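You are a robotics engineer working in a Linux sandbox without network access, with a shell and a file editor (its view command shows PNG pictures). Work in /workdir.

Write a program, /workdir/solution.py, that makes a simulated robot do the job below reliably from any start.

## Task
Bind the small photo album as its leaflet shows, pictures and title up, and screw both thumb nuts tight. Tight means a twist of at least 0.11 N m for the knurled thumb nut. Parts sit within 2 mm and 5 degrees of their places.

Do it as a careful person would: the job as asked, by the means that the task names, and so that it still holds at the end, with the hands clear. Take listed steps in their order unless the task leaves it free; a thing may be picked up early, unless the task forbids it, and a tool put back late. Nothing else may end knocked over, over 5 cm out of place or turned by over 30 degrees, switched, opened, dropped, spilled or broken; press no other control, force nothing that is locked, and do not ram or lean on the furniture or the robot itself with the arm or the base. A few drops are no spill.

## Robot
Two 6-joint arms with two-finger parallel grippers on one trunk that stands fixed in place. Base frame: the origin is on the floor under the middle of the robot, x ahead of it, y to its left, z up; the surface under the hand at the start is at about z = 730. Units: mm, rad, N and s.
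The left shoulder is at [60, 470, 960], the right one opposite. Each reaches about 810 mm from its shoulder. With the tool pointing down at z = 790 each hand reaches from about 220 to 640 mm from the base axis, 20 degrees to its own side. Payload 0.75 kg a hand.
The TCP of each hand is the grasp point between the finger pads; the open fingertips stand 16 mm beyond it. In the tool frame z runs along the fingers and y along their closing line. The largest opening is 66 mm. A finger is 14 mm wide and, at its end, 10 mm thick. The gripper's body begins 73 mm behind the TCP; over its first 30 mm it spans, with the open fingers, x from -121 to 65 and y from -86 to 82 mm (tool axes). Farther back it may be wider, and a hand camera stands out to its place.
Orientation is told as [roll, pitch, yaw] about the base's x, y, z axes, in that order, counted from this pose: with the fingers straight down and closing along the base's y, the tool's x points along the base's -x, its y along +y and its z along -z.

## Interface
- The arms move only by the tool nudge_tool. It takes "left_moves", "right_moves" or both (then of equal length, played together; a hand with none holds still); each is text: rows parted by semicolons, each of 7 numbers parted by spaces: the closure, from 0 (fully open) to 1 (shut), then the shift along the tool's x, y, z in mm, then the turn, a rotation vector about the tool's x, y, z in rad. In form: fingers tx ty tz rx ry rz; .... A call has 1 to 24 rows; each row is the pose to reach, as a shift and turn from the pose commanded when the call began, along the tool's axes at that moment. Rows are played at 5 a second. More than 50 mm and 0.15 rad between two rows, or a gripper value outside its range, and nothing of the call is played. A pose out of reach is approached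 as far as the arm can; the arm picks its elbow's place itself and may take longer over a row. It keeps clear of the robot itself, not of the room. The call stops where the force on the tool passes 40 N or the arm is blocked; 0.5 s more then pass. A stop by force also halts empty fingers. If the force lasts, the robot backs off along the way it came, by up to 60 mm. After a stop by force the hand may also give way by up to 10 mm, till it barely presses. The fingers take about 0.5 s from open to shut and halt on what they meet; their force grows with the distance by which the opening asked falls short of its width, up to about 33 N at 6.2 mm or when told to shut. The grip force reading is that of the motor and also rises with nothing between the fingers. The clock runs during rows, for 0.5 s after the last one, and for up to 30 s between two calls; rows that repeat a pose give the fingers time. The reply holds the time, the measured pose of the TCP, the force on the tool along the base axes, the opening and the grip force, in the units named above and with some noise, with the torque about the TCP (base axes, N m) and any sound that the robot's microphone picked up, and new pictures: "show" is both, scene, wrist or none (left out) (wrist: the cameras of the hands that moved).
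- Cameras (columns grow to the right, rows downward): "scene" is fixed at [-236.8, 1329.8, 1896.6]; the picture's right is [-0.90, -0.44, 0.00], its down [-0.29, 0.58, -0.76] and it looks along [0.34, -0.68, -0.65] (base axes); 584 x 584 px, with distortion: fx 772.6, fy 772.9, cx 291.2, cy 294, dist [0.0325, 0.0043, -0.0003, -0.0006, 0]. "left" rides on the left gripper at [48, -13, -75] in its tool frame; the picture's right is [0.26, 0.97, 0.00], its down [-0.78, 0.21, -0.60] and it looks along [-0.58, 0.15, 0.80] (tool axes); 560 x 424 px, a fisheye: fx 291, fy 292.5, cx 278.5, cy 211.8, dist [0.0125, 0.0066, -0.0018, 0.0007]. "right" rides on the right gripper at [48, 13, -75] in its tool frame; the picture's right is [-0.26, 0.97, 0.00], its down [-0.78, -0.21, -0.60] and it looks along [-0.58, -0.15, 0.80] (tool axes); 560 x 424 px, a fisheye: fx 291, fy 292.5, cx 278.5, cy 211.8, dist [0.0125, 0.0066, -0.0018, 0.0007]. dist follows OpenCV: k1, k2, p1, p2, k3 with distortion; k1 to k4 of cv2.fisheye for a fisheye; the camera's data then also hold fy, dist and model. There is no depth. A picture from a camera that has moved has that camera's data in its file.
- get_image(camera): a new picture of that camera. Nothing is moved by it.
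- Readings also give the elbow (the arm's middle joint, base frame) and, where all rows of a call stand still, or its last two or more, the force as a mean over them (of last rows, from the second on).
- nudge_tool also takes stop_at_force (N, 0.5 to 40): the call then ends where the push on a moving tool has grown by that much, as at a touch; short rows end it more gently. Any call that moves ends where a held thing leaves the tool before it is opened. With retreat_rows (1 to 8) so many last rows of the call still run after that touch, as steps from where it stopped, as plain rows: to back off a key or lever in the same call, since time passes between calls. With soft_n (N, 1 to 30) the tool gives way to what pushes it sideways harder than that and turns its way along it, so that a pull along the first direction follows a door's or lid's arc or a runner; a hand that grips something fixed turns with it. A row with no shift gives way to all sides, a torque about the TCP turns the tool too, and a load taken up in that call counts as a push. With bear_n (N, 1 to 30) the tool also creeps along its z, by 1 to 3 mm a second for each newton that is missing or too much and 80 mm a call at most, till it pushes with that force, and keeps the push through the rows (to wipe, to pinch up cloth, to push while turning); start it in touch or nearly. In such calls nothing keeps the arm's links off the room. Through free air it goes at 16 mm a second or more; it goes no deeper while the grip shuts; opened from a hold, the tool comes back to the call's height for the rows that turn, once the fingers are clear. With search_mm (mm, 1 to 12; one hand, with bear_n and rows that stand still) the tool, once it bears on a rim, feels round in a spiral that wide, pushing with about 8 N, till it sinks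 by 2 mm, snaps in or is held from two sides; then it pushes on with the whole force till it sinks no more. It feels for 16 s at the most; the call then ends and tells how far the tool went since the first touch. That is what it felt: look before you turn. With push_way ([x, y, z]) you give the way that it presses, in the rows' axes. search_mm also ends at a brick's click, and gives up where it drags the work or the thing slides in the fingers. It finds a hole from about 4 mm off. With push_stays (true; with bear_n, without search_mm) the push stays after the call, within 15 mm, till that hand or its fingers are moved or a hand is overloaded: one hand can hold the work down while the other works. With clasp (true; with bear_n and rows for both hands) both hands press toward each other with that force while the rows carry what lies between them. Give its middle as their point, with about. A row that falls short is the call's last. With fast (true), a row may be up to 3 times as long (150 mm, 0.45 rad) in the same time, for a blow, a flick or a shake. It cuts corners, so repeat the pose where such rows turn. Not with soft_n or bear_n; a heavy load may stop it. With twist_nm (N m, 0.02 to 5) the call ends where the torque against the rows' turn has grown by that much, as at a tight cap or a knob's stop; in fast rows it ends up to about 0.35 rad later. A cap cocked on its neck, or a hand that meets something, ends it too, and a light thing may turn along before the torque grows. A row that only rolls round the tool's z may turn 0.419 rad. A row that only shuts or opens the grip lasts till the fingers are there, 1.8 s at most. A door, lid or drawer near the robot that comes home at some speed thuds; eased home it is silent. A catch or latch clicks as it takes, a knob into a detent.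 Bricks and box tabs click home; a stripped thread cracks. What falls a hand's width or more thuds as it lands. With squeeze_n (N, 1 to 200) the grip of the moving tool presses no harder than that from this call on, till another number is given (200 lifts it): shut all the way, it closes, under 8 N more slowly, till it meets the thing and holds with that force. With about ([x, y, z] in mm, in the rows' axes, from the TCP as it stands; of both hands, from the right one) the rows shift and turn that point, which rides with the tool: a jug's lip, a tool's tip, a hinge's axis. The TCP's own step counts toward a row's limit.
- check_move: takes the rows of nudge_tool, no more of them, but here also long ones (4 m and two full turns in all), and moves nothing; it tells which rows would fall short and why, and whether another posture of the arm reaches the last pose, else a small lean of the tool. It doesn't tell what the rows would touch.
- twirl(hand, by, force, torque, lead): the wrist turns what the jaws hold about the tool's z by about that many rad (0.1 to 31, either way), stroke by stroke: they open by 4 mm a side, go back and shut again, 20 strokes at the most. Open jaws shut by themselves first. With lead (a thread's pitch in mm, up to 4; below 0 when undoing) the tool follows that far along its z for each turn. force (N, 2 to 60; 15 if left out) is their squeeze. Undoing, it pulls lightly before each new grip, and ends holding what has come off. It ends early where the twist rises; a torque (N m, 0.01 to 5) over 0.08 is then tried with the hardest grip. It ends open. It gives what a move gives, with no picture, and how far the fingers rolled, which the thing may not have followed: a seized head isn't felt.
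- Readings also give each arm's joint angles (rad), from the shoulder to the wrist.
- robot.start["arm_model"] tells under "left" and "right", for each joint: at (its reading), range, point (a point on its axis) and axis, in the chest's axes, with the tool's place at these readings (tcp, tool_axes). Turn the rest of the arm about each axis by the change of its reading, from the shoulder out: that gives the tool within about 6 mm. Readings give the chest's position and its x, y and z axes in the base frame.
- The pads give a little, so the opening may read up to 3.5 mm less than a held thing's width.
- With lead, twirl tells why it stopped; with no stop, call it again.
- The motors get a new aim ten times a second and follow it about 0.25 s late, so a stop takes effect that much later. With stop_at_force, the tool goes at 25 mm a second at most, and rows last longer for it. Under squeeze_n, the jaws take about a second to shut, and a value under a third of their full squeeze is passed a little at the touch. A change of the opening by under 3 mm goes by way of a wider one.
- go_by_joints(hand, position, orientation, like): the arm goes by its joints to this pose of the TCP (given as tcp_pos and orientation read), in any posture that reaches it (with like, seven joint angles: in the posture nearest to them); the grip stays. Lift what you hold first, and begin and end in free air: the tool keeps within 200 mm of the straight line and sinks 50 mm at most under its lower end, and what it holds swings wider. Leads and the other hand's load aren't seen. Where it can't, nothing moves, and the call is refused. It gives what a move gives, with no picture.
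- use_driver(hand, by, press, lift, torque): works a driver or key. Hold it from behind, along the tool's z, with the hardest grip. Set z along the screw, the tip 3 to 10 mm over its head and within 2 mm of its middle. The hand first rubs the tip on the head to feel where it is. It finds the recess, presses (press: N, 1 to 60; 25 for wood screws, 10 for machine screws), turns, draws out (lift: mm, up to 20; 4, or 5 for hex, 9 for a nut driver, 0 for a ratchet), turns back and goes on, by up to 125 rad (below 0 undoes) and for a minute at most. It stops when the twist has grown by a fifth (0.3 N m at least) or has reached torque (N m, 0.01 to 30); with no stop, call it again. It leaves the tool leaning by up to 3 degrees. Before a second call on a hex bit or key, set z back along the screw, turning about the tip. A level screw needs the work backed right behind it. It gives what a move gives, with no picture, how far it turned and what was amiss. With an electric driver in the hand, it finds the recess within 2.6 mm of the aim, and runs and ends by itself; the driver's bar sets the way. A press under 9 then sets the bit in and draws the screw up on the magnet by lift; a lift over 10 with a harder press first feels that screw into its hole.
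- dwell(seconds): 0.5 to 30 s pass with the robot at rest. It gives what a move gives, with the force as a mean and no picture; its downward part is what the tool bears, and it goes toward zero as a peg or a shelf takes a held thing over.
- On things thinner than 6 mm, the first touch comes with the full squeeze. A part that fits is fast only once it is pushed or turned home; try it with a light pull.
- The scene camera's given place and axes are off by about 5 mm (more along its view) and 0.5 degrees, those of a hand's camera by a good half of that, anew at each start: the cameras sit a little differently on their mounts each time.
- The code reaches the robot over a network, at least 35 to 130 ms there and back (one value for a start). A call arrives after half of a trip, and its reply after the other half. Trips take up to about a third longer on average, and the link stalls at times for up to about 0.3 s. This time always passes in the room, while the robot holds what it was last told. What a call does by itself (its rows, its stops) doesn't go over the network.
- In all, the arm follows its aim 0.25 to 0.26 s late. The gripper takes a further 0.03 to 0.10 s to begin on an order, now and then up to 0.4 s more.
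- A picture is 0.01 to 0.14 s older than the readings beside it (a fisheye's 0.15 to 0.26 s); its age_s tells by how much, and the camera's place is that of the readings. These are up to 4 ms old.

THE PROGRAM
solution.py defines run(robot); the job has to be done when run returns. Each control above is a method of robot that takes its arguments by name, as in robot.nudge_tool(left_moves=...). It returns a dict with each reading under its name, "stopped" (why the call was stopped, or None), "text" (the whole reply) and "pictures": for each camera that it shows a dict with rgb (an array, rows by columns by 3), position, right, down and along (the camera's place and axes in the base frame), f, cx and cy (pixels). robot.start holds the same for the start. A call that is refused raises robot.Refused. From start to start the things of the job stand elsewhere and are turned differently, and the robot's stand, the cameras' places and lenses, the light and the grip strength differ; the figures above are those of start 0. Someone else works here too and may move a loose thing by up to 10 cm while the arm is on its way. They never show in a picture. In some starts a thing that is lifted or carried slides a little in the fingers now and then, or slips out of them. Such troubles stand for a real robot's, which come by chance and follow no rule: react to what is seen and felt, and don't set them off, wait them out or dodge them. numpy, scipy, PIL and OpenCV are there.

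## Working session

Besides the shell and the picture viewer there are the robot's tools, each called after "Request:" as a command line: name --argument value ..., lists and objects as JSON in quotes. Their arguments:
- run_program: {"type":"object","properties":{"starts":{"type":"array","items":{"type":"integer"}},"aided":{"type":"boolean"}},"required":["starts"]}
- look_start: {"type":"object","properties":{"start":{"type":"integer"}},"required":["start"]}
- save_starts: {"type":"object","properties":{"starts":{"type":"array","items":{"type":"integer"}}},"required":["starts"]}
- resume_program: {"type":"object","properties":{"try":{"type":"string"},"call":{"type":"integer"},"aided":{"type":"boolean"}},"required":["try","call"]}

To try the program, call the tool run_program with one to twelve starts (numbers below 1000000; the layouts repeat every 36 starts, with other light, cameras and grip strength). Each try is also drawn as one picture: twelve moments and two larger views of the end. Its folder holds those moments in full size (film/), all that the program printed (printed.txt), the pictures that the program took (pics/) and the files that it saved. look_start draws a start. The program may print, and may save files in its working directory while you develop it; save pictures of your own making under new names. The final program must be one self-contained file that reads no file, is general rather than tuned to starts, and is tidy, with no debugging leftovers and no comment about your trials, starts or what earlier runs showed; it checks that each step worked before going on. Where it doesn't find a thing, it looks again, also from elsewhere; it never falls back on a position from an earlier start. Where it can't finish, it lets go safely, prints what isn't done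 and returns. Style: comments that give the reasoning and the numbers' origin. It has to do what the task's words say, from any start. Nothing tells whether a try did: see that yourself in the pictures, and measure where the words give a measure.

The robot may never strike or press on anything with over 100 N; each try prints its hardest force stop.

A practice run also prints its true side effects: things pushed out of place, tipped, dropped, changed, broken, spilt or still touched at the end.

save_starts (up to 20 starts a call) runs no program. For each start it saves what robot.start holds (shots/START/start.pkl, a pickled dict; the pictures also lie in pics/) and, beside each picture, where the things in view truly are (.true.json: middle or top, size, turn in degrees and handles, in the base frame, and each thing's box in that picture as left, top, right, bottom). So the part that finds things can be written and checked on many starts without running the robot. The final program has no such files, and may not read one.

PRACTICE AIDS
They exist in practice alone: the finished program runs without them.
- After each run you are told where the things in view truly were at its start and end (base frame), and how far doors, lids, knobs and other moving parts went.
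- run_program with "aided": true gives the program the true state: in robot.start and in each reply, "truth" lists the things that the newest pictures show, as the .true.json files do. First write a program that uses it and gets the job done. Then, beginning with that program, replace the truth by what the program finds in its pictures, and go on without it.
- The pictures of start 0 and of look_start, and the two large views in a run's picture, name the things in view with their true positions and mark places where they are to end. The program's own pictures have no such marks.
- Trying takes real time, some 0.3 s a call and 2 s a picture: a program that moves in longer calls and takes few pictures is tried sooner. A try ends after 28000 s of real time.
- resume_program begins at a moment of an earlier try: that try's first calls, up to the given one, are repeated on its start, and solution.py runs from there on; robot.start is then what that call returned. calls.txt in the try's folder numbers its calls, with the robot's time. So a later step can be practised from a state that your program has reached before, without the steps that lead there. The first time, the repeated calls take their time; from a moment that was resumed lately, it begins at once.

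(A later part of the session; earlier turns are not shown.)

View /workdir/runs/040_start99814/film.png

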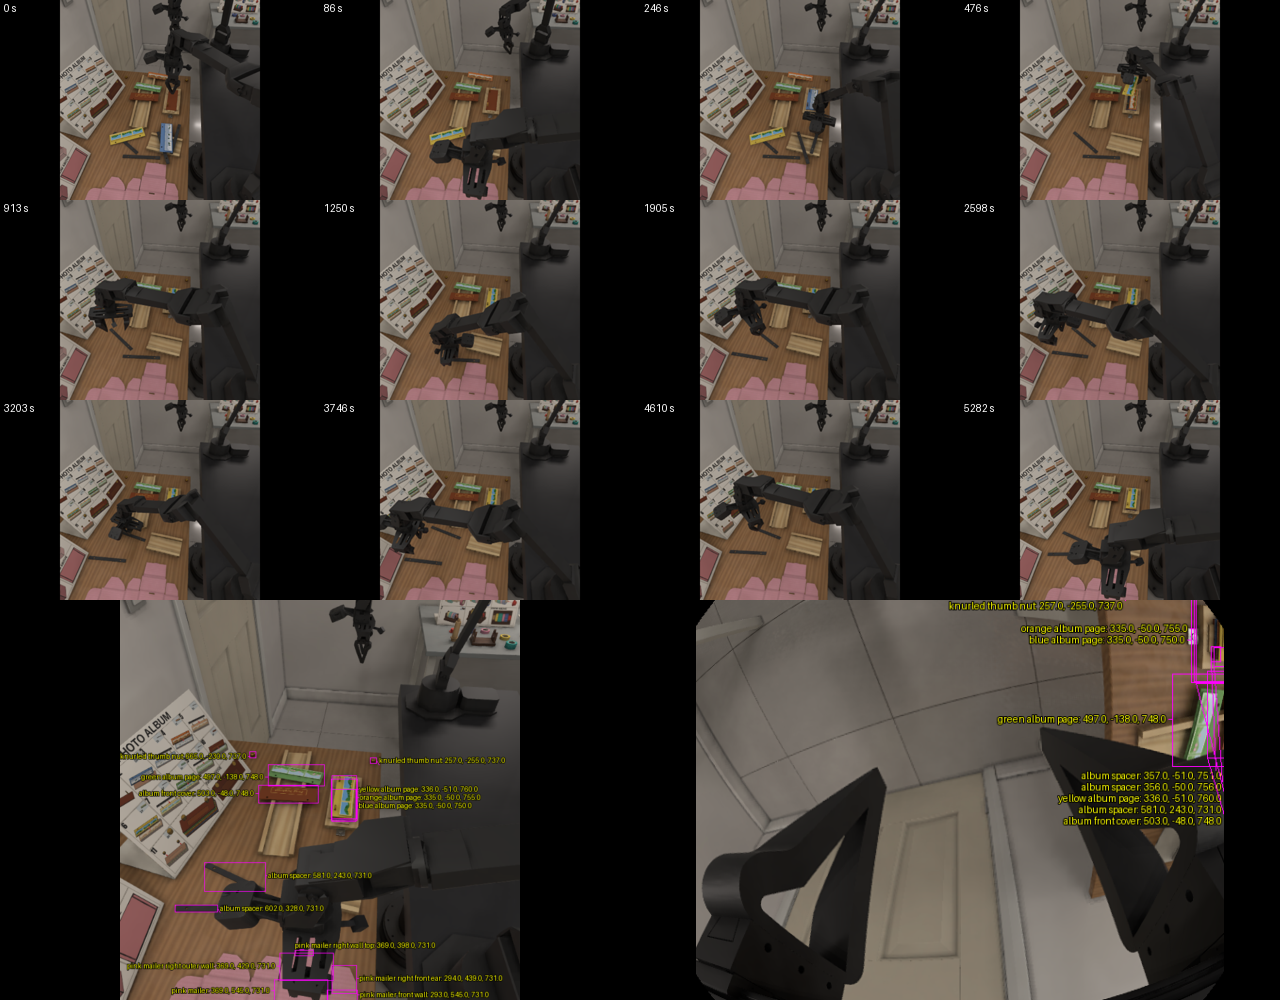

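View /workdir/runs/040_start88580/film.png

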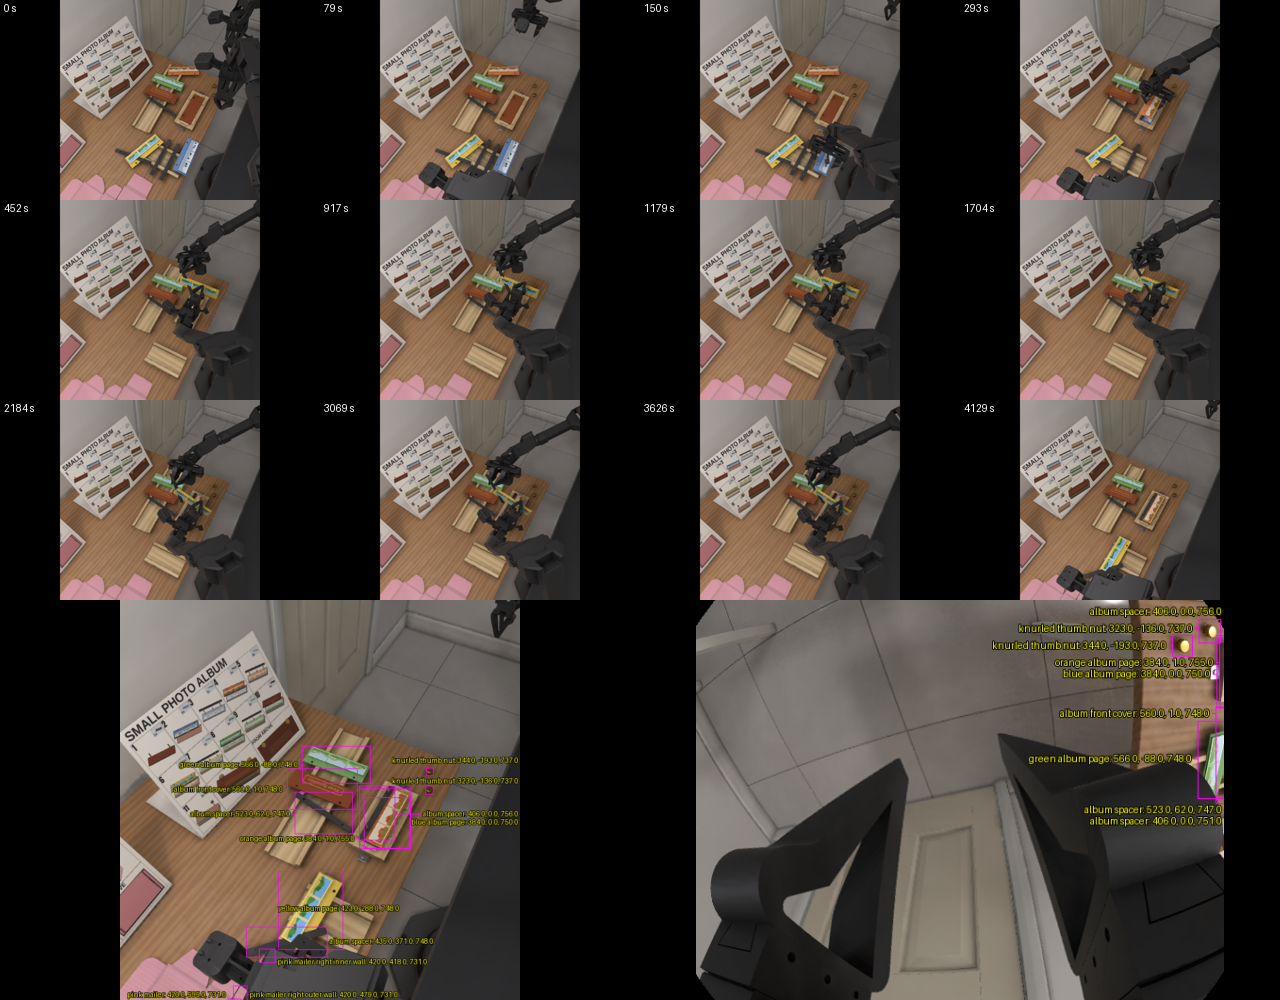

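```bash
cd /workdir; ls runs/040_start99814/pics | grep png | sed -n '60,140p' | tr '\n' ' '; echo; awk '$2>600 && $2<1300' runs/040_start99814/calls.txt | awk '{printf "%s:%s:%s ", $1,$2,substr($4,1,2)}' | cut -c1-3500; echo; cat tools/m.py | head -30
```

```text
1115_left.png 1117_left.png 1123_left.png 1125_left.png 1135_left.png 1137_left.png 1139_left.png 1143_left.png 1145_left.png 1156_left.png 1158_left.png 1160_left.png 1164_left.png 1166_left.png 1178_left.png 117_left.png 1180_left.png 1182_left.png 1186_left.png 1188_left.png 1199_left.png 1201_left.png 1203_left.png 1206_left.png 1208_left.png 1219_left.png 1221_left.png 1224_left.png 1228_left.png 1230_left.png 1241_left.png 1243_left.png 1245_left.png 1249_left.png 124_left.png 1251_left.png 1262_left.png 1264_left.png 1266_left.png 1269_left.png 126_left.png 1271_left.png 1282_left.png 1284_left.png 1286_left.png 1290_left.png 1292_left.png 1303_left.png 1305_left.png 1307_left.png 1311_left.png 1313_left.png 1323_left.png 1325_left.png 1327_left.png 1330_left.png 1332_left.png 133_left.png 1344_left.png 1346_left.png 1348_left.png 1351_left.png 1353_left.png 1363_left.png 1365_left.png 1367_left.png 136_left.png 1371_left.png 1373_left.png 1384_left.png 1386_left.png 1388_left.png 1391_left.png 1393_left.png 1404_left.png 1406_left.png 1408_left.png 1411_left.png 1413_left.png 1424_left.png 1426_left.png 
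293:600.8:nu 294:602.2:nu 295:604.5:nu 296:606.3:nu 297:611.8:nu 298:614.0:nu 299:615.1:nu 300:618.4:nu 301:619.4:nu 302:622.7:nu 303:624.0:nu 304:629.9:nu 305:635.4:nu 306:637.9:nu 307:638.9:nu 308:640.4:nu 309:641.5:nu 310:647.2:nu 311:649.2:nu 312:650.9:nu 313:652.5:nu 314:654.6:nu 315:656.1:nu 316:658.3:nu 317:660.0:nu 318:662.8:nu 319:663.8:nu 320:667.1:nu 321:668.2:nu 322:671.3:nu 323:672.3:nu 324:677.8:nu 325:683.3:nu 326:685.8:nu 327:686.8:nu 328:688.4:nu 329:689.4:nu 330:695.9:nu 331:698.0:nu 332:699.6:nu 333:701.3:nu 334:703.3:nu 335:704.8:nu 336:707.0:nu 337:708.7:nu 338:711.5:nu 339:712.5:nu 340:715.8:nu 341:716.9:nu 342:720.0:nu 343:721.1:nu 344:726.6:nu 345:728.8:nu 346:730.0:nu 347:731.4:nu 348:732.5:nu 349:738.5:nu 350:740.6:nu 351:742.3:nu 352:744.0:nu 353:745.8:nu 354:747.3:nu 355:749.5:nu 356:751.2:nu 357:756.7:nu 358:758.9:nu 359:760.0:nu 360:763.3:nu 361:764.3:nu 362:767.4:nu 363:768.5:nu 364:773.9:nu 365:777.4:nu 366:778.4:nu 367:779.9:nu 368:781.0:nu 369:786.7:nu 370:788.8:nu 371:790.4:nu 372:792.1:nu 373:793.9:nu 374:795.4:nu 375:797.6:nu 376:799.3:nu 377:802.1:nu 378:803.2:nu 379:806.5:nu 380:807.5:nu 381:810.6:nu 382:811.6:nu 383:817.0:nu 384:822.4:nu 385:823.7:nu 386:824.7:nu 387:826.2:nu 388:827.3:nu 389:832.7:nu 390:834.8:nu 391:836.5:nu 392:838.1:nu 393:840.0:nu 394:841.4:nu 395:843.7:nu 396:845.4:nu 397:850.8:nu 398:856.3:nu 399:857.1:nu 400:858.2:nu 401:861.3:nu 402:862.3:nu 403:865.4:nu 404:866.4:nu 405:873.0:nu 406:878.4:nu 407:879.7:nu 408:880.8:nu 409:882.3:nu 410:883.3:nu 411:889.6:nu 412:891.7:nu 413:893.4:nu 414:895.0:nu 415:896.9:nu 416:898.3:nu 417:900.6:nu 418:902.2:nu 419:907.7:nu 420:913.2:nu 421:914.0:nu 422:915.1:nu 423:918.2:nu 424:919.2:nu 425:922.5:nu 426:923.5:nu 427:929.4:nu 428:931.6:nu 429:932.7:nu 430:934.1:nu 431:935.2:nu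 432:941.8:nu 433:943.8:nu 434:945.5:nu 435:947.1:nu 436:949.2:nu 437:950.6:nu 438:953.1:nu 439:954.7:nu 440:960.2:nu 441:961.8:nu 442:962.9:nu 443:966.0:nu 444:967.0:nu 445:970.2:nu 446:971.2:nu 447:978.6:nu 448:980.7:nu 449:981.7:nu 450:983.2:nu 451:984.4:nu 452:992.0:nu 453:994.1:nu 454:995.7:nu 455:997.4:nu 456:999.4:nu 457:1000.9:nu 458:1003.0:nu 459:1004.7:nu 460:1009.2:nu 461:1010.2:nu 462:1013.3:nu 463:1014.3:nu 464:1017.6:nu 465:1018.6:nu 466:1025.6:nu 467:1031.0:nu 468:1036.1:nu 469:1037.2:nu 470:1038.7:nu 471:1039.7:nu 472:1046.3:nu 473:1048.4:nu 474:1050.1:nu 475:1051.8:nu 476:1053.8:nu 477:1055.3:nu 478:1057.3:nu 479:1059.0:nu 480:1064.3:nu 481:1065.3:nu 482:1068.4:nu 483:1069.5:nu 484:1072.5:nu 485:1073.6:nu 486:1080.6:nu 487:1082.9:nu 488:1083.9:nu 489:1085.4:nu 490:1086.5:nu 491:1092.1:nu 492:1094.1:nu 493:1095.8:nu 494:1097.5:nu 495:1099.4:nu 496:1100.8:nu 497:1103.2:nu 498:1104.8:nu 499:1109.3:nu 500:1110.3:nu 501:1113.4:nu 502:1114.5:nu 503:1117.6:nu 504:1118.6:nu 505:1125.2:nu 506:1129.1:nu 507:1130.1:nu 508:1131.6:nu 509:1132.7:nu 510:1139.6:nu 511:1141.8:nu 512:1143.5:nu 513:1145.0:nu 514:1146.8:nu 515:1148.3:nu 516:1150.7:nu 517:1152.3:nu 518:1155.0:nu 519:1156.0:nu 520:1159.1:nu 521:1160.2:nu 522:1163.3:nu 523:1164.3:nu 524:1169.9:nu 525:1175.4:nu 526:1176.4:nu 527:1177.5:nu 528:1179.0:nu 529:1180.0:nu 530:1187.0:nu 531:1189.1:nu 532:1190.8:nu 533:1192.4:nu 534:1194.3:nu 535:1195.8:nu 536:1198.0:nu 537:1199.7:nu 538:1201.5:nu 539:1202.6:nu 540:1205.7:nu 541:1206.7:nu 542:1209.9:nu 543:1210.9:nu 544:1219.0:nu 545:1224.5:nu 546:1229.5:nu 547:1230.6:nu 548:1232.1:nu 549:1233.2:nu 550:1241.3:nu 551:1243.4:nu 552:1245.1:nu 553:1246.9:nu 554:1248.7

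import cv2,numpy as np,sys
# usage: m.py out cols scale files...
def mont(ims,cols,out,scale=1):
    h=max(i.shape[0] for i in ims);w=max(i.shape[1] for i in ims)
    ims=[cv2.copyMakeBorder(i,0,h-i.shape[0],0,w-i.shape[1],0) for i in ims]
    while len(ims)%cols: ims.append(np.zeros_like(ims[0]))
    M=np.vstack([np.hstack(ims[i:i+cols]) for i in range(0,len(ims),cols)])
    if scale!=1: M=cv2.resize(M,None,fx=scale,fy=scale,interpolation=cv2.INTER_CUBIC if scale>1 else cv2.INTER_AREA)
    cv2.imwrite(out,M)
if __name__=='__main__':
    ims=[cv2.putText(cv2.imread(f),f.split('/')[-1][:-4],(5,15),0,.5,(0,255,255),1) for f in sys.argv[4:]]
    mont(ims,int(sys.argv[2]),sys.argv[1],float(sys.argv[3]))
```

```bash
cd /workdir && sed -n 1,345p src/k_job.py
```

```text
# ------------------------------------------------------------------------------------- the job

# Where to aim, relative to the posts, when a part has met their tips instead of going on.
RETRIES = [(0, 0), (0, 0), (0, 1.6), (0, -1.6), (1.6, 0), (-1.6, 0)]
EMPTY = 0.6         # an opening; the thinnest part, a page's board, holds the fingers wider apart
NUT_OPENINGS = NUT_WIDTH - 2.5, NUT_WIDTH + 0.7      # the pads give by up to a millimetre on it
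STROKE = 2.85       # the last joint tightens from this reading to its negative; its range is 3.14
# N m: a little over the 0.11 that is asked for. The arm stops late and so twists on until the pads
# slip on the nut's rim, which they do from about 0.14 N m with a weak grip.
TWIST = 0.125
RUN_DOWN = 36.0     # rad: a little under the six turns that take a nut 5 mm down to the cover
JUST_PLACED = spread(2, 2, 3, 0.04, 0.04, 0.02)     # how far from its seat a leaf is sought

MOST_STEPS, MOST_SETBACKS, MOST_SEARCHES = 100, 18, 3   # the job itself takes about 30 steps


class Job(Hands):
    """Does one step after another, each chosen by what the pictures show at that time."""

    def __init__(self, robot):
        super().__init__(robot)
        self.scene, self.failures, self.searches, self.hesitations = None, [], 0, 0
        self.part, self.hold = None, None       # what is in the hand, and how
        self.waiting = None     # the same for the left hand, while both hold something
        self.low_edge = 1       # which of its long edges, by its own y, was nearer the fingertips

    @property
    def done(self):
        return self.scene is not None and sum(self.scene.nutted.values()) == 2

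    def step(self):
        if self.scene is None:
            self.scene = self.survey()
            tell(self.scene, self.arms)  # dbg
        for x, tight in self.scene.nutted.items():
            if not tight:
                return self.screw(x)
        for part in self.scene.parts:
            if self.scene.is_threaded(part.shape, part.pose):
                return self.accept(part)
        plan = choose(self.scene, self.arms, self.failures)
        if plan is None:
            self.searches += 1
            say('search for', self.scene.next_shape.name)  # dbg
            self.search(self.scene, self.searches)
            tell(self.scene)  # dbg
            return
        aimed, plan = plan.tool, self.approach(plan)
        # The view from each of two grasps can make the other look better, again and again.
        self.hesitations = 0 if plan else self.hesitations + 1
        if self.hesitations > 2:
            self.failures.append(aimed)
        if isinstance(plan, Pull):
            self.pull(plan)
        elif plan:
            where = plan.stuck and jammed(inverse(plan.part.pose) @ plan.stuck.pose)
            self.take(plan)
            if plan.stuck:
                (self.unwedge if plan.part.shape.is_page else self.shift_page)(plan.stuck, where)
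            elif not (plan.wanted and self.seat() or plan.part.shape.is_blank and self.turn_over()):
                self.lay_down()

    def approach(self, plan):
        """Looks at a part from close by. Returns the plan as it then stands, if it still holds."""
        self.use(plan.arm)
        say('PLAN', describe(plan))  # dbg
        self.arm.grip(FULL_OPENING)
        far, near = plan.stations(self.scene)
        self.failures.append(plan.tool)     # until the hand has got there
        self.arm.travel(far)
        views = [self.arm.look()]
        self.arm.glide(near)
        self.failures.pop()
        views.append(self.arm.look())
        self.scene.update(views)
        if not plan.part.seen:      # it may have been moved between the two pictures
            say('  unseen')  # dbg
            self.arm.glide(far)
            self.scene.update([views[1], self.arm.look()])
            self.arm.glide(near)
        if self.scene.next_shape is NUT and plan.part.pose[2, 3] > JIG_TOP + 20:
            self.check_album(views)
        anew = choose(self.scene, self.arms, self.failures, plan)
        say('  anew', describe(anew))  # dbg
        if anew is None or anew.arm is not plan.arm or anew.part is not plan.part:
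            return None
        step = step_between(plan.tool, anew.tool)
        if np.linalg.norm(step[:3]) > 35 or np.linalg.norm(step[3:]) > 0.4:
            return None
        return anew

    def check_album(self, views):
        """A nut that is as high as the cover is loose only if the album still lies in its jig."""
        seat = raised(self.scene.jig, self.scene.stack_height - COVER)
        fit = confirmed(FRONT_COVER, views, seat, JUST_PLACED)
        if fit is None or np.linalg.norm((fit.pose - seat)[:2, 3]) > 4:
            raise Setback("the album has left its jig")

    def take(self, plan):
        arm, part, shape = self.arm, plan.part, plan.part.shape
        self.failures.append(plan.tool)     # until the part is in the air
        arm.grip(opening_for(shape))
        arm.glide(backed(plan.tool, 28), 10)
        arm.glide(backed(plan.tool, 14), 6)
        arm.trim(backed(plan.tool, 14), [(0, 0, FINGERTIP)], 0.9)
        # Fingers that can't reach the full depth are pressed lightly on what is beneath them.
        arm.sink(arm.tool[2, 3] - plan.tool[2, 3] + min(plan.lift, 3.0), 4)
        say('  down', sb(plan.tool, arm.tool))  # dbg
        arm.relax()
        try:
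            arm.grip(0)
        except Stopped:     # the fingers have scraped along what is beneath them
            arm.take_aim()
            arm.grip(0)
        say('  closed', arm.opening, sb(plan.tool, arm.tool))  # dbg
        # A nut that isn't gripped across its round head lies otherwise than it seemed to.
        least, most = NUT_OPENINGS if shape is NUT else (EMPTY, shape.width + 3)
        if not least < arm.opening < most:
            self.scene.parts.remove(part)       # if it is there, the next pictures will show it
            raise Setback(f"the fingers missed the {shape.name}")
        self.part, self.hold = part, centred(shape, inverse(arm.tool) @ part.pose, arm.opening)
        self.low_edge = np.sign(part.pose[:3, 1] @ arm.tool[:3, 2])
        # A part that reaches under the edge of the robot's stand is drawn out as it rises.
        below, under = arm.tool, STAND_FRONT + 5 - carry(part.pose, shape.top())[:, 0].min()
        if under > 0:
            arm.glide(backed(below, 20), 8)
        arm.glide(pose((max(under, 0), 0, 0)) @ backed(below, 45), 8)
        view = self.measure_hold()
        self.failures.pop()
        for other, rise in self.scene.rises(part, arm.tool @ self.hold, view).items():
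            if other is plan.stuck and rise < 0:
                plan.stuck = None
            elif other is not plan.stuck and rise > 0:
                arm.glide(backed(below, 12), 8)
                arm.glide(below, 4, free=False)
                self.let_go(arm.tool @ self.hold).riders.append(other)
                raise Setback(f"the {other.shape.name} comes up with the {shape.name}")
        part.riders.clear()
        self.scene.ground.free[self.scene.ground.cells(carry(part.pose, shape.top(2, 6)))] = 1

    def may_hold(self, shape):
        """Whether the opening suits a part; a page may be held by its photos, 36 mm wide."""
        least = 30 if shape.is_page else shape.width - 5
        return least < self.arm.opening < shape.width + 3

    def measure_hold(self):
        """Measures how the part sits in the fingers, where it may slide; returns the picture."""
        arm, shape = self.arm, self.part.shape
        view = arm.look()
        if not self.may_hold(shape):
            raise Setback(f"the {shape.name} has slipped")
        roll = 0.005 if shape is SPACER_STRIP else 0.06     # a spacer is too narrow to show it
        doubts = [spread(3, 1, 2, roll, 0.06, 0.015), spread(10, 2, 6, 2.5 * roll, 0.25, 0.03)]
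        if shape is NUT:
            doubts = [spread(2, 0.5, 1, 0.01, 0.01, 0.01), spread(4, 0.5, 3, 0.01, 0.01, 0.01)]
        for doubt in doubts:
            fit = Fit(shape, [view], arm.tool @ self.hold, doubt)
            say('  hold', sb(self.hold, inverse(arm.tool) @ fit.pose), 'n%d %.2f' % (fit.support, fit.share), arm.opening)  # dbg
            if believable(fit) and fit.share > 0.5:
                break
        if believable(fit):
            self.hold = inverse(arm.tool) @ fit.pose
        elif shape is not NUT:      # the fingers hide most of a nut
            raise Setback(f"the {shape.name} isn't to be seen in the fingers")
        return view

    def let_go(self, place):
        """Opens the fingers and draws back; the part is taken to lie at this pose."""
        arm, part = self.arm, self.part
        arm.relax()
        arm.grip(opening_for(part.shape))
        self.part = None
        part.put_at(place)
        arm.glide(backed(arm.tool, 50), 8)
        arm.grip(FULL_OPENING)
        return part

    def seat(self):
        """Puts the held part in its place. Returns False if it can't be done with this hold."""
        plan = plan_seating(self.scene, self.arm, self.part, self.hold)
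        if plan is None:
            return False
        return (self.set_on_post if self.part.shape is NUT else self.thread)(plan[0])

    def holding(self, place, height, aside=(0, 0)):
        """The tool's pose that has the held part at a height over a place."""
        return pose((*aside, height)) @ place @ inverse(self.hold)

    def heights(self):
        """How far each hole of the held part is above its seat."""
        return self.scene.offsets(self.part.shape, self.arm.tool @ self.hold)[1]

    def thread(self, seat):
        """Lowers a leaf over both posts. It is on once it has sunk well below their tips."""
        arm, shape, tips = self.arm, self.part.shape, POST_TOP - self.scene.stack_height
        arm.travel(self.holding(seat, tips + 35))
        self.measure_hold()
        for aside in RETRIES:
            plan = plan_seating(self.scene, arm, self.part, self.hold, [seat])
            if plan is None:
                return False
            arm.glide(self.holding(seat, tips + 15, aside), 7)
            arm.glide(self.holding(seat, tips + 5, aside), 4)
            self.measure_hold()
            arm.trim(self.holding(seat, tips + 5, aside), carry(self.hold, shape.holes), 0.6)
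            say('  over', sb(raised(seat, tips), arm.tool @ self.hold))  # dbg
            depth = np.clip(tips - plan[1], 7, 10)
            arm.sink(self.heights().mean() - tips + depth, 3)
            self.measure_hold()
            say('  in', sb(raised(seat, tips), arm.tool @ self.hold), self.heights() - tips, 'lift %.1f' % plan[1])  # dbg
            if self.heights().max() < tips - depth / 2:
                if self.heights().mean() > plan[1] + 2:
                    arm.glide(self.holding(seat, plan[1]), 4, free=False)
                self.inspect(self.let_go(seat))
                return True
            arm.glide(raised(arm.tool, 25), 6, free=False)
        raise Setback(f"the {shape.name} doesn't go onto the posts")

    def set_on_post(self, seat):
        """Lowers a nut onto its post, where it holds so that lifting it would lift the album.

        It sinks by only 3.5 mm, and a picture doesn't tell its height that well. So it is first
        touched down on the front cover, 35 mm from the post.
        """
        arm, scene = self.arm, self.scene
        beside = seat.copy()
        beside[:3, 3] = carry(scene.jig, (0.45 * scene.free_post, 10, scene.stack_height))
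        arm.travel(self.holding(beside, 30))
        for aside in RETRIES:
            self.measure_hold()
            arm.glide(self.holding(beside, 20), 8)
            arm.glide(self.holding(beside, 3), 4)
            if not arm.touch_down(5):
                raise Setback("the nut doesn't meet the front cover")
            # The picture is sure only across its line of sight.
            nut = arm.tool @ self.hold
            sight = nut[:3, 3] - arm.kinematics.camera_pose(arm.joints)[:3, 3]
            say('  gauge %.1f' % (nut[2, 3] - beside[2, 3]))  # dbg
            self.hold = inverse(arm.tool) @ pose(sight * (beside - nut)[2, 3] / sight[2]) @ nut
            arm.glide(self.holding(beside, 28), 8)
            arm.glide(self.holding(seat, NUT_SINKS + 18, aside), 8)
            arm.glide(self.holding(seat, NUT_SINKS + 5, aside), 4)
            if arm.trim(self.holding(seat, NUT_SINKS + 5, aside), [self.hold[:3, 3]], 0.5) > 2:
                arm.glide(raised(arm.tool, 15), 6)
                continue
            say('  over', sb(seat, arm.tool @ self.hold))  # dbg
            arm.sink(self.heights()[0], 3)
            arm.touch_down(3)
            say('  in', sb(seat, arm.tool @ self.hold))  # dbg
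            miss, height = scene.offsets(NUT, arm.tool @ self.hold)
            if miss[0] < 4 and height[0] < 0.6 * NUT_SINKS:
                self.let_go(seat)
                return True
            arm.glide(raised(arm.tool, 20), 6, free=False)
        raise Setback("the nut doesn't go onto its post")

    def inspect(self, part):
        """Measures where a part that was just let go has come to lie."""
        views = [self.arm.look()]
        self.arm.glide(backed(self.arm.tool, 40))
        views.append(self.arm.look())
        fit = confirmed(part.shape, views, part.pose, JUST_PLACED)
        say('  PLACED', part.shape.name, fit and (sb(part.pose, fit.pose), round(fit.support), round(fit.share, 2)))  # dbg
        if fit:
            part.take_over(fit)
        else:
            self.scene.parts.remove(part)
            self.look_at(self.scene, part.middle)

    def accept(self, part):
        """Takes a part that is on the posts into the album."""
        scene, above = self.scene, self.scene.offsets(part.shape, part.pose)[1]
        scene.parts.remove(part)
        if part.shape is NUT:
            scene.nutted[scene.free_post] = False
        else:
            if above.max() > 2.5:
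                self.press_down(part)
            if above.min() > 5:     # so high up it may only seem to be on the posts: look again
                return self.look_at(scene, part.middle)
            scene.stacked.append(part.shape)
        self.failures.clear()
        self.searches = 0
        say('DONE', part.shape.name)  # dbg

    def upright_over(self, spot):
        """Takes the arm that best reaches a spot, and returns its tool's pose, fingertips there."""
        places = [tool_pose(*spot + (0, 0, FINGERTIP), yaw) for yaw in np.arange(8) * np.pi / 4]
        options = [(reach_costs(arm, place[None])[0] + 0.1 * (arm is not self.arm), arm, place)
                   for arm, place in itertools.product(self.arms, places)
                   if arm.reaches(place, raised(place, 60))]
        if not options:
            raise Setback("no hand reaches the posts")
        _, arm, place = min(options, key=lambda option: option[0])
        self.use(arm)
        return place

    def press_down(self, part):
        """Pushes a leaf that hangs on the posts down, beside the hole that is higher."""
        say('  press down', self.scene.offsets(part.shape, part.pose))  # dbg
        higher = max(part.shape.holes, key=lambda hole: carry(part.pose, hole)[2])
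        spot = carry(part.pose, higher * (0.6, 1, 1))
        place = self.upright_over(np.r_[spot[:2], JIG_TOP + self.scene.stack_height])
        self.arm.grip(0)
        self.arm.travel(raised(place, 45))
        self.arm.glide(raised(place, -2), 4, free=False)
        self.arm.glide(raised(place, 45), 10)

    def lay_down(self):
        """Lays the held part where it is out of the way and easy to take again."""
        arm, part = self.arm, self.part
        grasp, falls = inverse(self.hold), None
        if part.shape is NUT:       # as nearly upright as the hand can set it down
            tilt = np.clip(tilt_of(grasp), TILTS[0], TILTS[-1])
            if abs(tilt_of(grasp) - tilt) > 0.48:       # its foot is too narrow for more
                falls = np.pi * (tilt > 0)
            grasp = (tool_pose(0, 0, NUT_HEAD + 1.5, 0, tilt)
                     @ pose(-carry(self.hold, (0, 0, NUT_HEAD))))
        elif arm.opening < part.shape.height + 1:   # on its edge; leaning, it falls back as it lay
            side = self.low_edge
            grasp = (pose((0, side * part.shape.width / 2, 2), (side * 0.35, 0, 0))
                     @ inverse(centred(SPACER_STRIP, self.hold, 0)))
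        place = plan_parking(self.scene, self.arms, arm, part, grasp, falls=falls)
        say('  lay down', place is not None and show(place))  # dbg
        if place is None and reaches_from_above(arm, part.pose @ inverse(self.hold)):
            place, grasp = part.pose, inverse(self.hold)    # it is put back, for another grasp
            self.failures.append(place @ grasp)
        elif place is None:
            place = plan_heaping(self.scene, arm, part, grasp)
        arm.travel(backed(place @ grasp, 45))
        if part.shape is not NUT:
            with contextlib.suppress(Setback):      # if it can't be seen, it is laid down blindly
                self.measure_hold()
                grasp = inverse(self.hold)
        arm.glide(backed(place @ grasp, 14), 10)
        arm.glide(place @ grasp, 5, free=False)
        self.let_go(place).laid = True

    def turn_over(self):
        """Tips the held leaf onto its other side. Returns False if this hold doesn't allow it."""
        plan = plan_turning(self.scene, self.arm, self.part, inverse(self.hold))
        say('  turn over', plan and (show(plan[0]), plan[1], self.arm.joints_for(plan[0])))  # dbg
        if plan is None:
            return False
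        tool, spot = plan
```

```bash
cd /workdir && P=runs/040_start99814/pics; F=$(ls $P | grep png | sort -n | awk -F_ '$1>=278 && $1<=362' | sed "s#^#$P/#" | head -20); python tools/m.py /tmp/a.png 5 0.62 $F; echo $F | tr ' ' '\n' | xargs -n1 basename | tr '\n' ' '; sed -n 345,560p src/k_job.py | grep -v "# dbg" | sed -n 1,100p; sed -n 135,300p src/i_planning.py
```

```text
279_left.png 282_left.png 286_left.png 292_left.png 294_left.png 300_left.png 302_left.png 309_left.png 311_left.png 322_left.png 324_left.png 326_left.png 329_left.png 331_left.png 343_left.png 345_left.png 347_left.png 352_left.png 354_left.png         tool, spot = plan
        self.arm.travel(raised(tool, 120))
        self.arm.glide(raised(tool, 15))
        self.arm.glide(raised(tool, -2), 5, free=False)
        self.scene.parts.remove(self.let_go(pose(spot)))
        self.look_at(self.scene, spot)
        return True

    def shift_page(self, page, where):
        """Lays down the page that hangs on the held spacer, with room for the fingers beside it.

        `where` is the page's pose in the spacer's axes.
        """
        arm, spacer = self.arm, inverse(where)
        place = plan_parking(self.scene, self.arms, arm, page, inverse(self.hold @ where), spacer)
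        place = page.pose if place is None else place
        arm.travel(self.holding(place @ spacer, 45))
        self.measure_hold()
        arm.glide(self.holding(place @ spacer, 14), 10)
        arm.glide(self.holding(place @ spacer, 0), 5, free=False)
        self.let_go(place @ spacer)
        page.put_at(place)
        page.laid = True
        self.look_at(self.scene, page.middle)

    def unwedge(self, spacer, wedge):
        """Works a spacer out of the held page with the other hand, and lays both down."""
        holder, (left, right), shunned = self.arm, self.arms, []
        helper = right if holder is left else left
        holder.glide(raised(holder.tool, 940 - holder.tool[2, 3]))
        while True:
            draw = Draw(wedge, inverse(self.hold), shunned)
            place = None
            if draw.cost < np.inf:
                place = plan_parting(self.scene, holder, helper, self.hold, draw)
            if place is None or len(shunned) > 2:
                raise Setback("a spacer stays stuck in a page")
            holder.travel(place @ inverse(self.hold))
            with contextlib.suppress(Setback):      # an upright page may be too dark to be seen
                self.measure_hold()
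            if not self.may_hold(self.part.shape):
                raise Setback(f"the {self.part.shape.name} has slipped")
            parting, apart = Parting(holder, helper, self.hold, draw), False
            try:
                apart = parting.work()
            finally:
                self.hold, wedge = parting.hold, parting.spacer
                for arm in self.arms:
                    arm.take_aim()
                if apart or not has_hold_of(holder, PAGES[0]):
                    self.draw_apart({holder: (self.part, self.hold),
                                     helper: (spacer, parting.grip)})
                else:
                    helper.grip(SPACER_WIDTH + 23)
                    helper.glide(helper.tool @ pose((0, 0, -70)))
                    helper.park()
            if apart:
                return self.recover()
            shunned.append(draw.way)

    def draw_apart(self, loads):
        """Takes the hands away from each other, and measures how each holds its load by now.

        The left hand is the one to wait, since the table reaches under it where it parks.
        """
        left, right = self.arms
        for arm in self.arms:
            self.arm, (self.part, self.hold) = arm, loads[arm]
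            with contextlib.suppress(Setback):
                arm.glide(arm.tool @ pose((0, 0, -70)))
                left.park() if arm is left else right.travel(tool_pose(400, -100, 960, np.pi))
                self.measure_hold()
            arm.take_aim()
            if arm is left:
                self.waiting = self.part, self.hold

    def pull(self, plan):
        arm = self.arm
        self.failures.append(plan.tool)
        arm.grip(0)
        arm.glide(plan.tool @ pose((0, 0, -40)), 10)
        arm.glide(plan.tool @ pose((0, 0, -12)), 8)
        arm.glide(raised(plan.tool, -1.5), 4, free=False)
        arm.slide(raised(plan.tool, -1.5), plan.way)
        arm.glide(pose(-0.15 * plan.way) @ raised(arm.tool, 8), 6, free=False)
        arm.rise()
        self.scene.parts.remove(plan.part)
        self.look_at(self.scene, plan.part.middle + plan.way / 2)

    def screw(self, x):
        """Runs a nut down its post, in strokes of the last joint alone, until it resists twice.

        The arm stops a quarter of a second late, and meanwhile the fingers roll off a nut that is
        fast. So the strokes are slow, and slower still once the nut has resisted.
        """
        top = self.upright_over(self.scene.post(x)[:3, 3] - (0, 0, 1))
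        arm, turned, resisted, lift = self.arm, 0.0, 0, 0
        top = top @ pose(rotation=(0, 0, arm.joints_for(top)[5] * arm.kinematics.unscrews - STROKE))
        arm.grip(opening_for(NUT))
        arm.travel(raised(top, 30))
def offset_costs(shape, grasps):
    """Best is an offset of 20 mm: then the camera sees both holes of a held leaf."""
    leeway = {SPACER_STRIP: 30, NUT: np.inf}.get(shape, 45)
    return ((offset_of(grasps) - 20) / leeway) ** 2


def failure_costs(tools, failures):
    """Poses near one at which the hand has failed are shunned."""
    apart = [np.linalg.norm((tools - failure)[:, :3, 1:] * (60, 20, 1), axis=(1, 2))
             for failure in failures]
    return sum(3 * np.exp(-(distance / 20) ** 2) for distance in apart)


def reaches_from_above(arm, tool):
    return arm.reaches(tool, backed(tool, 100))


class Grasp:
    """The cheapest way to take a part: straight to its seat or, failing that, to lay it down.

    A hand that is `poised` over the part stays there unless another grasp is clearly better.
    """

    def __init__(self, scene, arms, part, seats, failures, poised=None):
        self.part, self.stuck, self.cost, self.lift = part, scene.stuck_to(part), np.inf, np.inf
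        self.wanted = bool(seats) and not part.may_be_rolled and not self.stuck
        shape, relief = part.shape, Relief(scene, part)
        tools, lifts, costs = (nut_grasps if shape is NUT else leaf_grasps)(part, relief)
        costs = costs + failure_costs(tools, failures)
        grasps = inverse(grip_frame(part)) @ tools
        awkward = offset_costs(shape, grasps) + (tilt_of(tools) / 0.9) ** 2
        if shape.is_blank:      # it is to tip over, so it is taken by its end and from beyond it
            awkward = np.minimum(((offset_of(grasps) - 65) / 15) ** 2
                                 + ((tilt_of(tools) - 0.8) / 0.2) ** 2, 2 * REGRASP_COST + awkward)
        if self.stuck and shape.is_page:        # it is to be turned upright, square to the hand
            helping = Draw(inverse(part.pose) @ self.stuck.pose).helping
            awkward += (tilt_of(tools) / 0.25) ** 2 + 8 * (room_between(grasps, helping) < 1.07)
        # Held by its very end, a spacer swings in the fingers when its far hole meets a post.
        steady, options = (abs(offset_of(grasps)) < 70) | (shape is not SPACER_STRIP), []
        for arm in arms:
            taking = costs + reach_costs(arm, tools)
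            if poised:
                apart = np.linalg.norm((tools - poised.tool)[:, :3] * (40, 40, 40, 1), axis=(1, 2))
                taking += np.where(arm is poised.arm, np.minimum(apart / 40, 0.8), 0.8)
            ways = [(None, REGRASP_COST * bool(seats) + awkward / 2)]
            if self.wanted:
                seating = seating_costs(arm, shape, grasps, seats, relief)[0]
                ways += zip(seats, np.where(steady, seating + awkward, np.inf))
            options += [(taking[i] + cost[i], arm, seat, i) for seat, cost in ways
                        for i in np.flatnonzero(taking + cost < 60)]
        reaches = functools.cache(lambda arm, i: reaches_from_above(arm, tools[i]))
        for total, arm, seat, i in sorted(options, key=lambda option: option[0])[:600]:
            if reaches(arm, i) and (seat is None or reaches_from_above(arm, seat @ grasps[i])):
                self.cost, self.arm, self.tool, self.lift = total, arm, tools[i], lifts[i]
                self.wanted = self.wanted and steady[i]
                self.direct = seat is not None  # dbg
                break

    def stations(self, scene):
        """Where the hand looks at the part from, on its way down."""
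        height = max(40, Relief(scene, None).lift(self.tool[None], FRONT_COVER)[0] + 15)
        return backed(self.tool, height + 55), backed(self.tool, height)


class Pull:
    """The cheapest way to draw a leaf from where the hand can't straddle it.

    That is close to the robot's stand or far out. The shut fingers reach in at a slant, hook
    behind the leaf and go by `way`, toward the middle of the table.
    """

    def __init__(self, scene, arms, part, failures):
        # Heights are off by a millimetre or two, but the table is never above what lies on it.
        place, half = grip_frame(part), part.shape.width / 2
        self.part, self.cost, relief = part, np.inf, Relief(scene, part, min(TABLE, place[2, 3]))
        across, lengths = unit(np.cross(place[:3, 0], (0, 0, 1))), np.arange(0, 91, 5.0)
        # A page is pulled more unwillingly than a spacer, since it may plough under others.
        effort = (2 if part.shape is SPACER_STRIP else 3) * REGRASP_COST
        # Hooked at its middle, a leaf slides as it lies and needs room all along. Hooked near an
        # end, it turns, and its other end swings back toward the table's edge: a second choice.
        hooks = [(0, 0), *itertools.product((-75, -60, -45, 45, 60, 75), (-0.4, 0, 0.4))]
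        edge, ground = np.linspace(-LENGTH / 2, LENGTH / 2, 35), scene.ground
        # A roll about the fingers gets the last joint away from the end of its range.
        for (offset, swerve), roll, side, tilt in itertools.product(
                hooks, (0, -0.3, 0.3), (-1, 1), (0.55, 0.7)):
            back = carry(place, (offset, side * half, 0))
            front = carry(place, [(x, -side * half, 0) for x in ([offset] if offset else edge)])
            way = turn((0, 0, swerve)) @ across * side
            hook = back - across * side * (6 + 10 * abs(swerve)) - (0, 0, GRIP_DEPTH)
            tool = (tool_pose(*hook, np.arctan2(way[1], way[0]), tilt) @ pose(rotation=(0, 0, roll))
                    @ pose((-7, 0, -FINGERTIP)))
            lifts = relief.lift(np.array([pose(way * length) @ tool for length in lengths]))
            ahead = relief.under(front + (lengths + 3)[:, None, None] * way)
            count = leading((lifts < GRIP_DEPTH + 2 + 5 * abs(roll))
                            & (ahead < front[:, 2] + 4).all(1))
            if count < 5 or not ground.table[ground.cells(hook)]:
                continue
            # The mailer slides away before a leaf, so the pull ends soon after it gets there.
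            half_leaf = carry(place, [(x, -side * half, 0) for x in edge if x * offset >= 0])
            mailer = ground.mailer[ground.cells(half_leaf + lengths[:, None, None] * way)] > 0.5
            count = min(count, max(5, 2 + leading(mailer.sum(1) < 2)))
            tool, way = raised(tool, lifts[:count].max()), way * lengths[count - 1]
            for arm in arms:
                middle = (380, scene.jig[1, 3] + 0.3 * arm.kinematics.shoulder[1])
                before, after = (np.linalg.norm(spot[:2] - middle) for spot in (back, back + way))
                cost = (effort + after / 200 + (after - before) / 25
                        + abs(swerve) + tilt + 2 * abs(roll) + 2 * bool(offset)
                        + (reach_costs(arm, tool[None]) + failure_costs(tool[None], failures))[0])
                if after < before - 10 and cost < self.cost and self.can_pull(arm, tool, way):
                    self.cost, self.arm, self.tool, self.way = cost, arm, tool, way

    @staticmethod
    def can_pull(arm, tool, way):
        return arm.reaches(tool, pose(way) @ tool, tool @ pose((0, 0, -150)))

    def stations(self, scene):
        """The fingers go in along their own length, which passes under the edge of the stand."""
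        return self.tool @ pose((0, 0, -150)), self.tool @ pose((0, 0, -95))


class Drag(Pull):
    """The cheapest way to slide a spacer on the table to where the fingers can straddle it.

    The shut fingers press on its top, which takes no room beside it, and go by `way`. They aim
    some 7 mm too low, which makes about as many newtons; the spacer follows most of the way.
    """

    def __init__(self, scene, arms, part, failures):
        self.part, self.cost, height = part, np.inf, part.pose[2, 3]
        if part.shape is not SPACER_STRIP or height > TABLE + 8:
            return
        relief, place = Relief(scene, part), flat_pose(*part.middle[:2], TABLE, yaw_of(part.pose))
        tools = np.array([place @ tool_pose(offset, aside, SPACER, quarter * np.pi / 2, tilt)
                          @ pose((-7 * np.sign(tilt), 0, -FINGERTIP))
                          for offset in range(-60, 61, 20) for aside in (-4, 0, 4)
                          for quarter in range(4) for tilt in (-0.3, 0, 0.3, 0.6)])
        touches = spots_of(inverse(place) @ tools, [(0, 0, FINGERTIP)])[:, 0, :2]
        pressing = (1.5 * REGRASP_COST + np.linalg.norm(touches / (80, 8), axis=1)
                    + abs(tilt_of(tools)) + failure_costs(tools, failures))
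        ways = sorted(self.ways(scene, arms, relief, place), key=lambda option: option[0])
        for after, way in ways[:30]:
            clear = np.all([relief.lift(pose(share * way) @ tools) <= 0
                            for share in np.linspace(0, 1, 6)], 0)
            for arm in arms:
                costs = np.where(clear, after + pressing + reach_costs(arm, tools)
                                 + reach_costs(arm, pose(way) @ tools), np.inf)
                for i in np.argsort(costs)[:12]:
                    tool = raised(tools[i], min(0, height - TABLE) - 6)
                    if costs[i] < self.cost and self.can_pull(arm, tool, way):
                        self.cost, self.arm, self.tool, self.way = costs[i], arm, tool, way

    @staticmethod
    def ways(scene, arms, relief, place):
        """The ways that a spacer is free to go, each with the cost of taking it afterward."""
        ground, outline = scene.ground, carry(place, patch(LENGTH - 6, SPACER_WIDTH - 8))
        hidden = (ground.table[ground.cells(outline)] == 0).sum()       # under the robot's stand
        for direction in ring(16) @ place[:3, :3].T:
            for length in range(10, 111, 10):
                way = direction * length
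                cells = ground.cells(outline + way)
                if ((relief.under(outline + way) > TABLE).any()
                        or (ground.table[cells] == 0).sum() > 0.7 * hidden
                        or (ground.mailer[cells] > 0.5).sum() > 1):
                    break
                if length in (30, 50, 70, 90, 110):
                    moved = Part(SPACER_STRIP, pose(0.8 * way) @ place)
```

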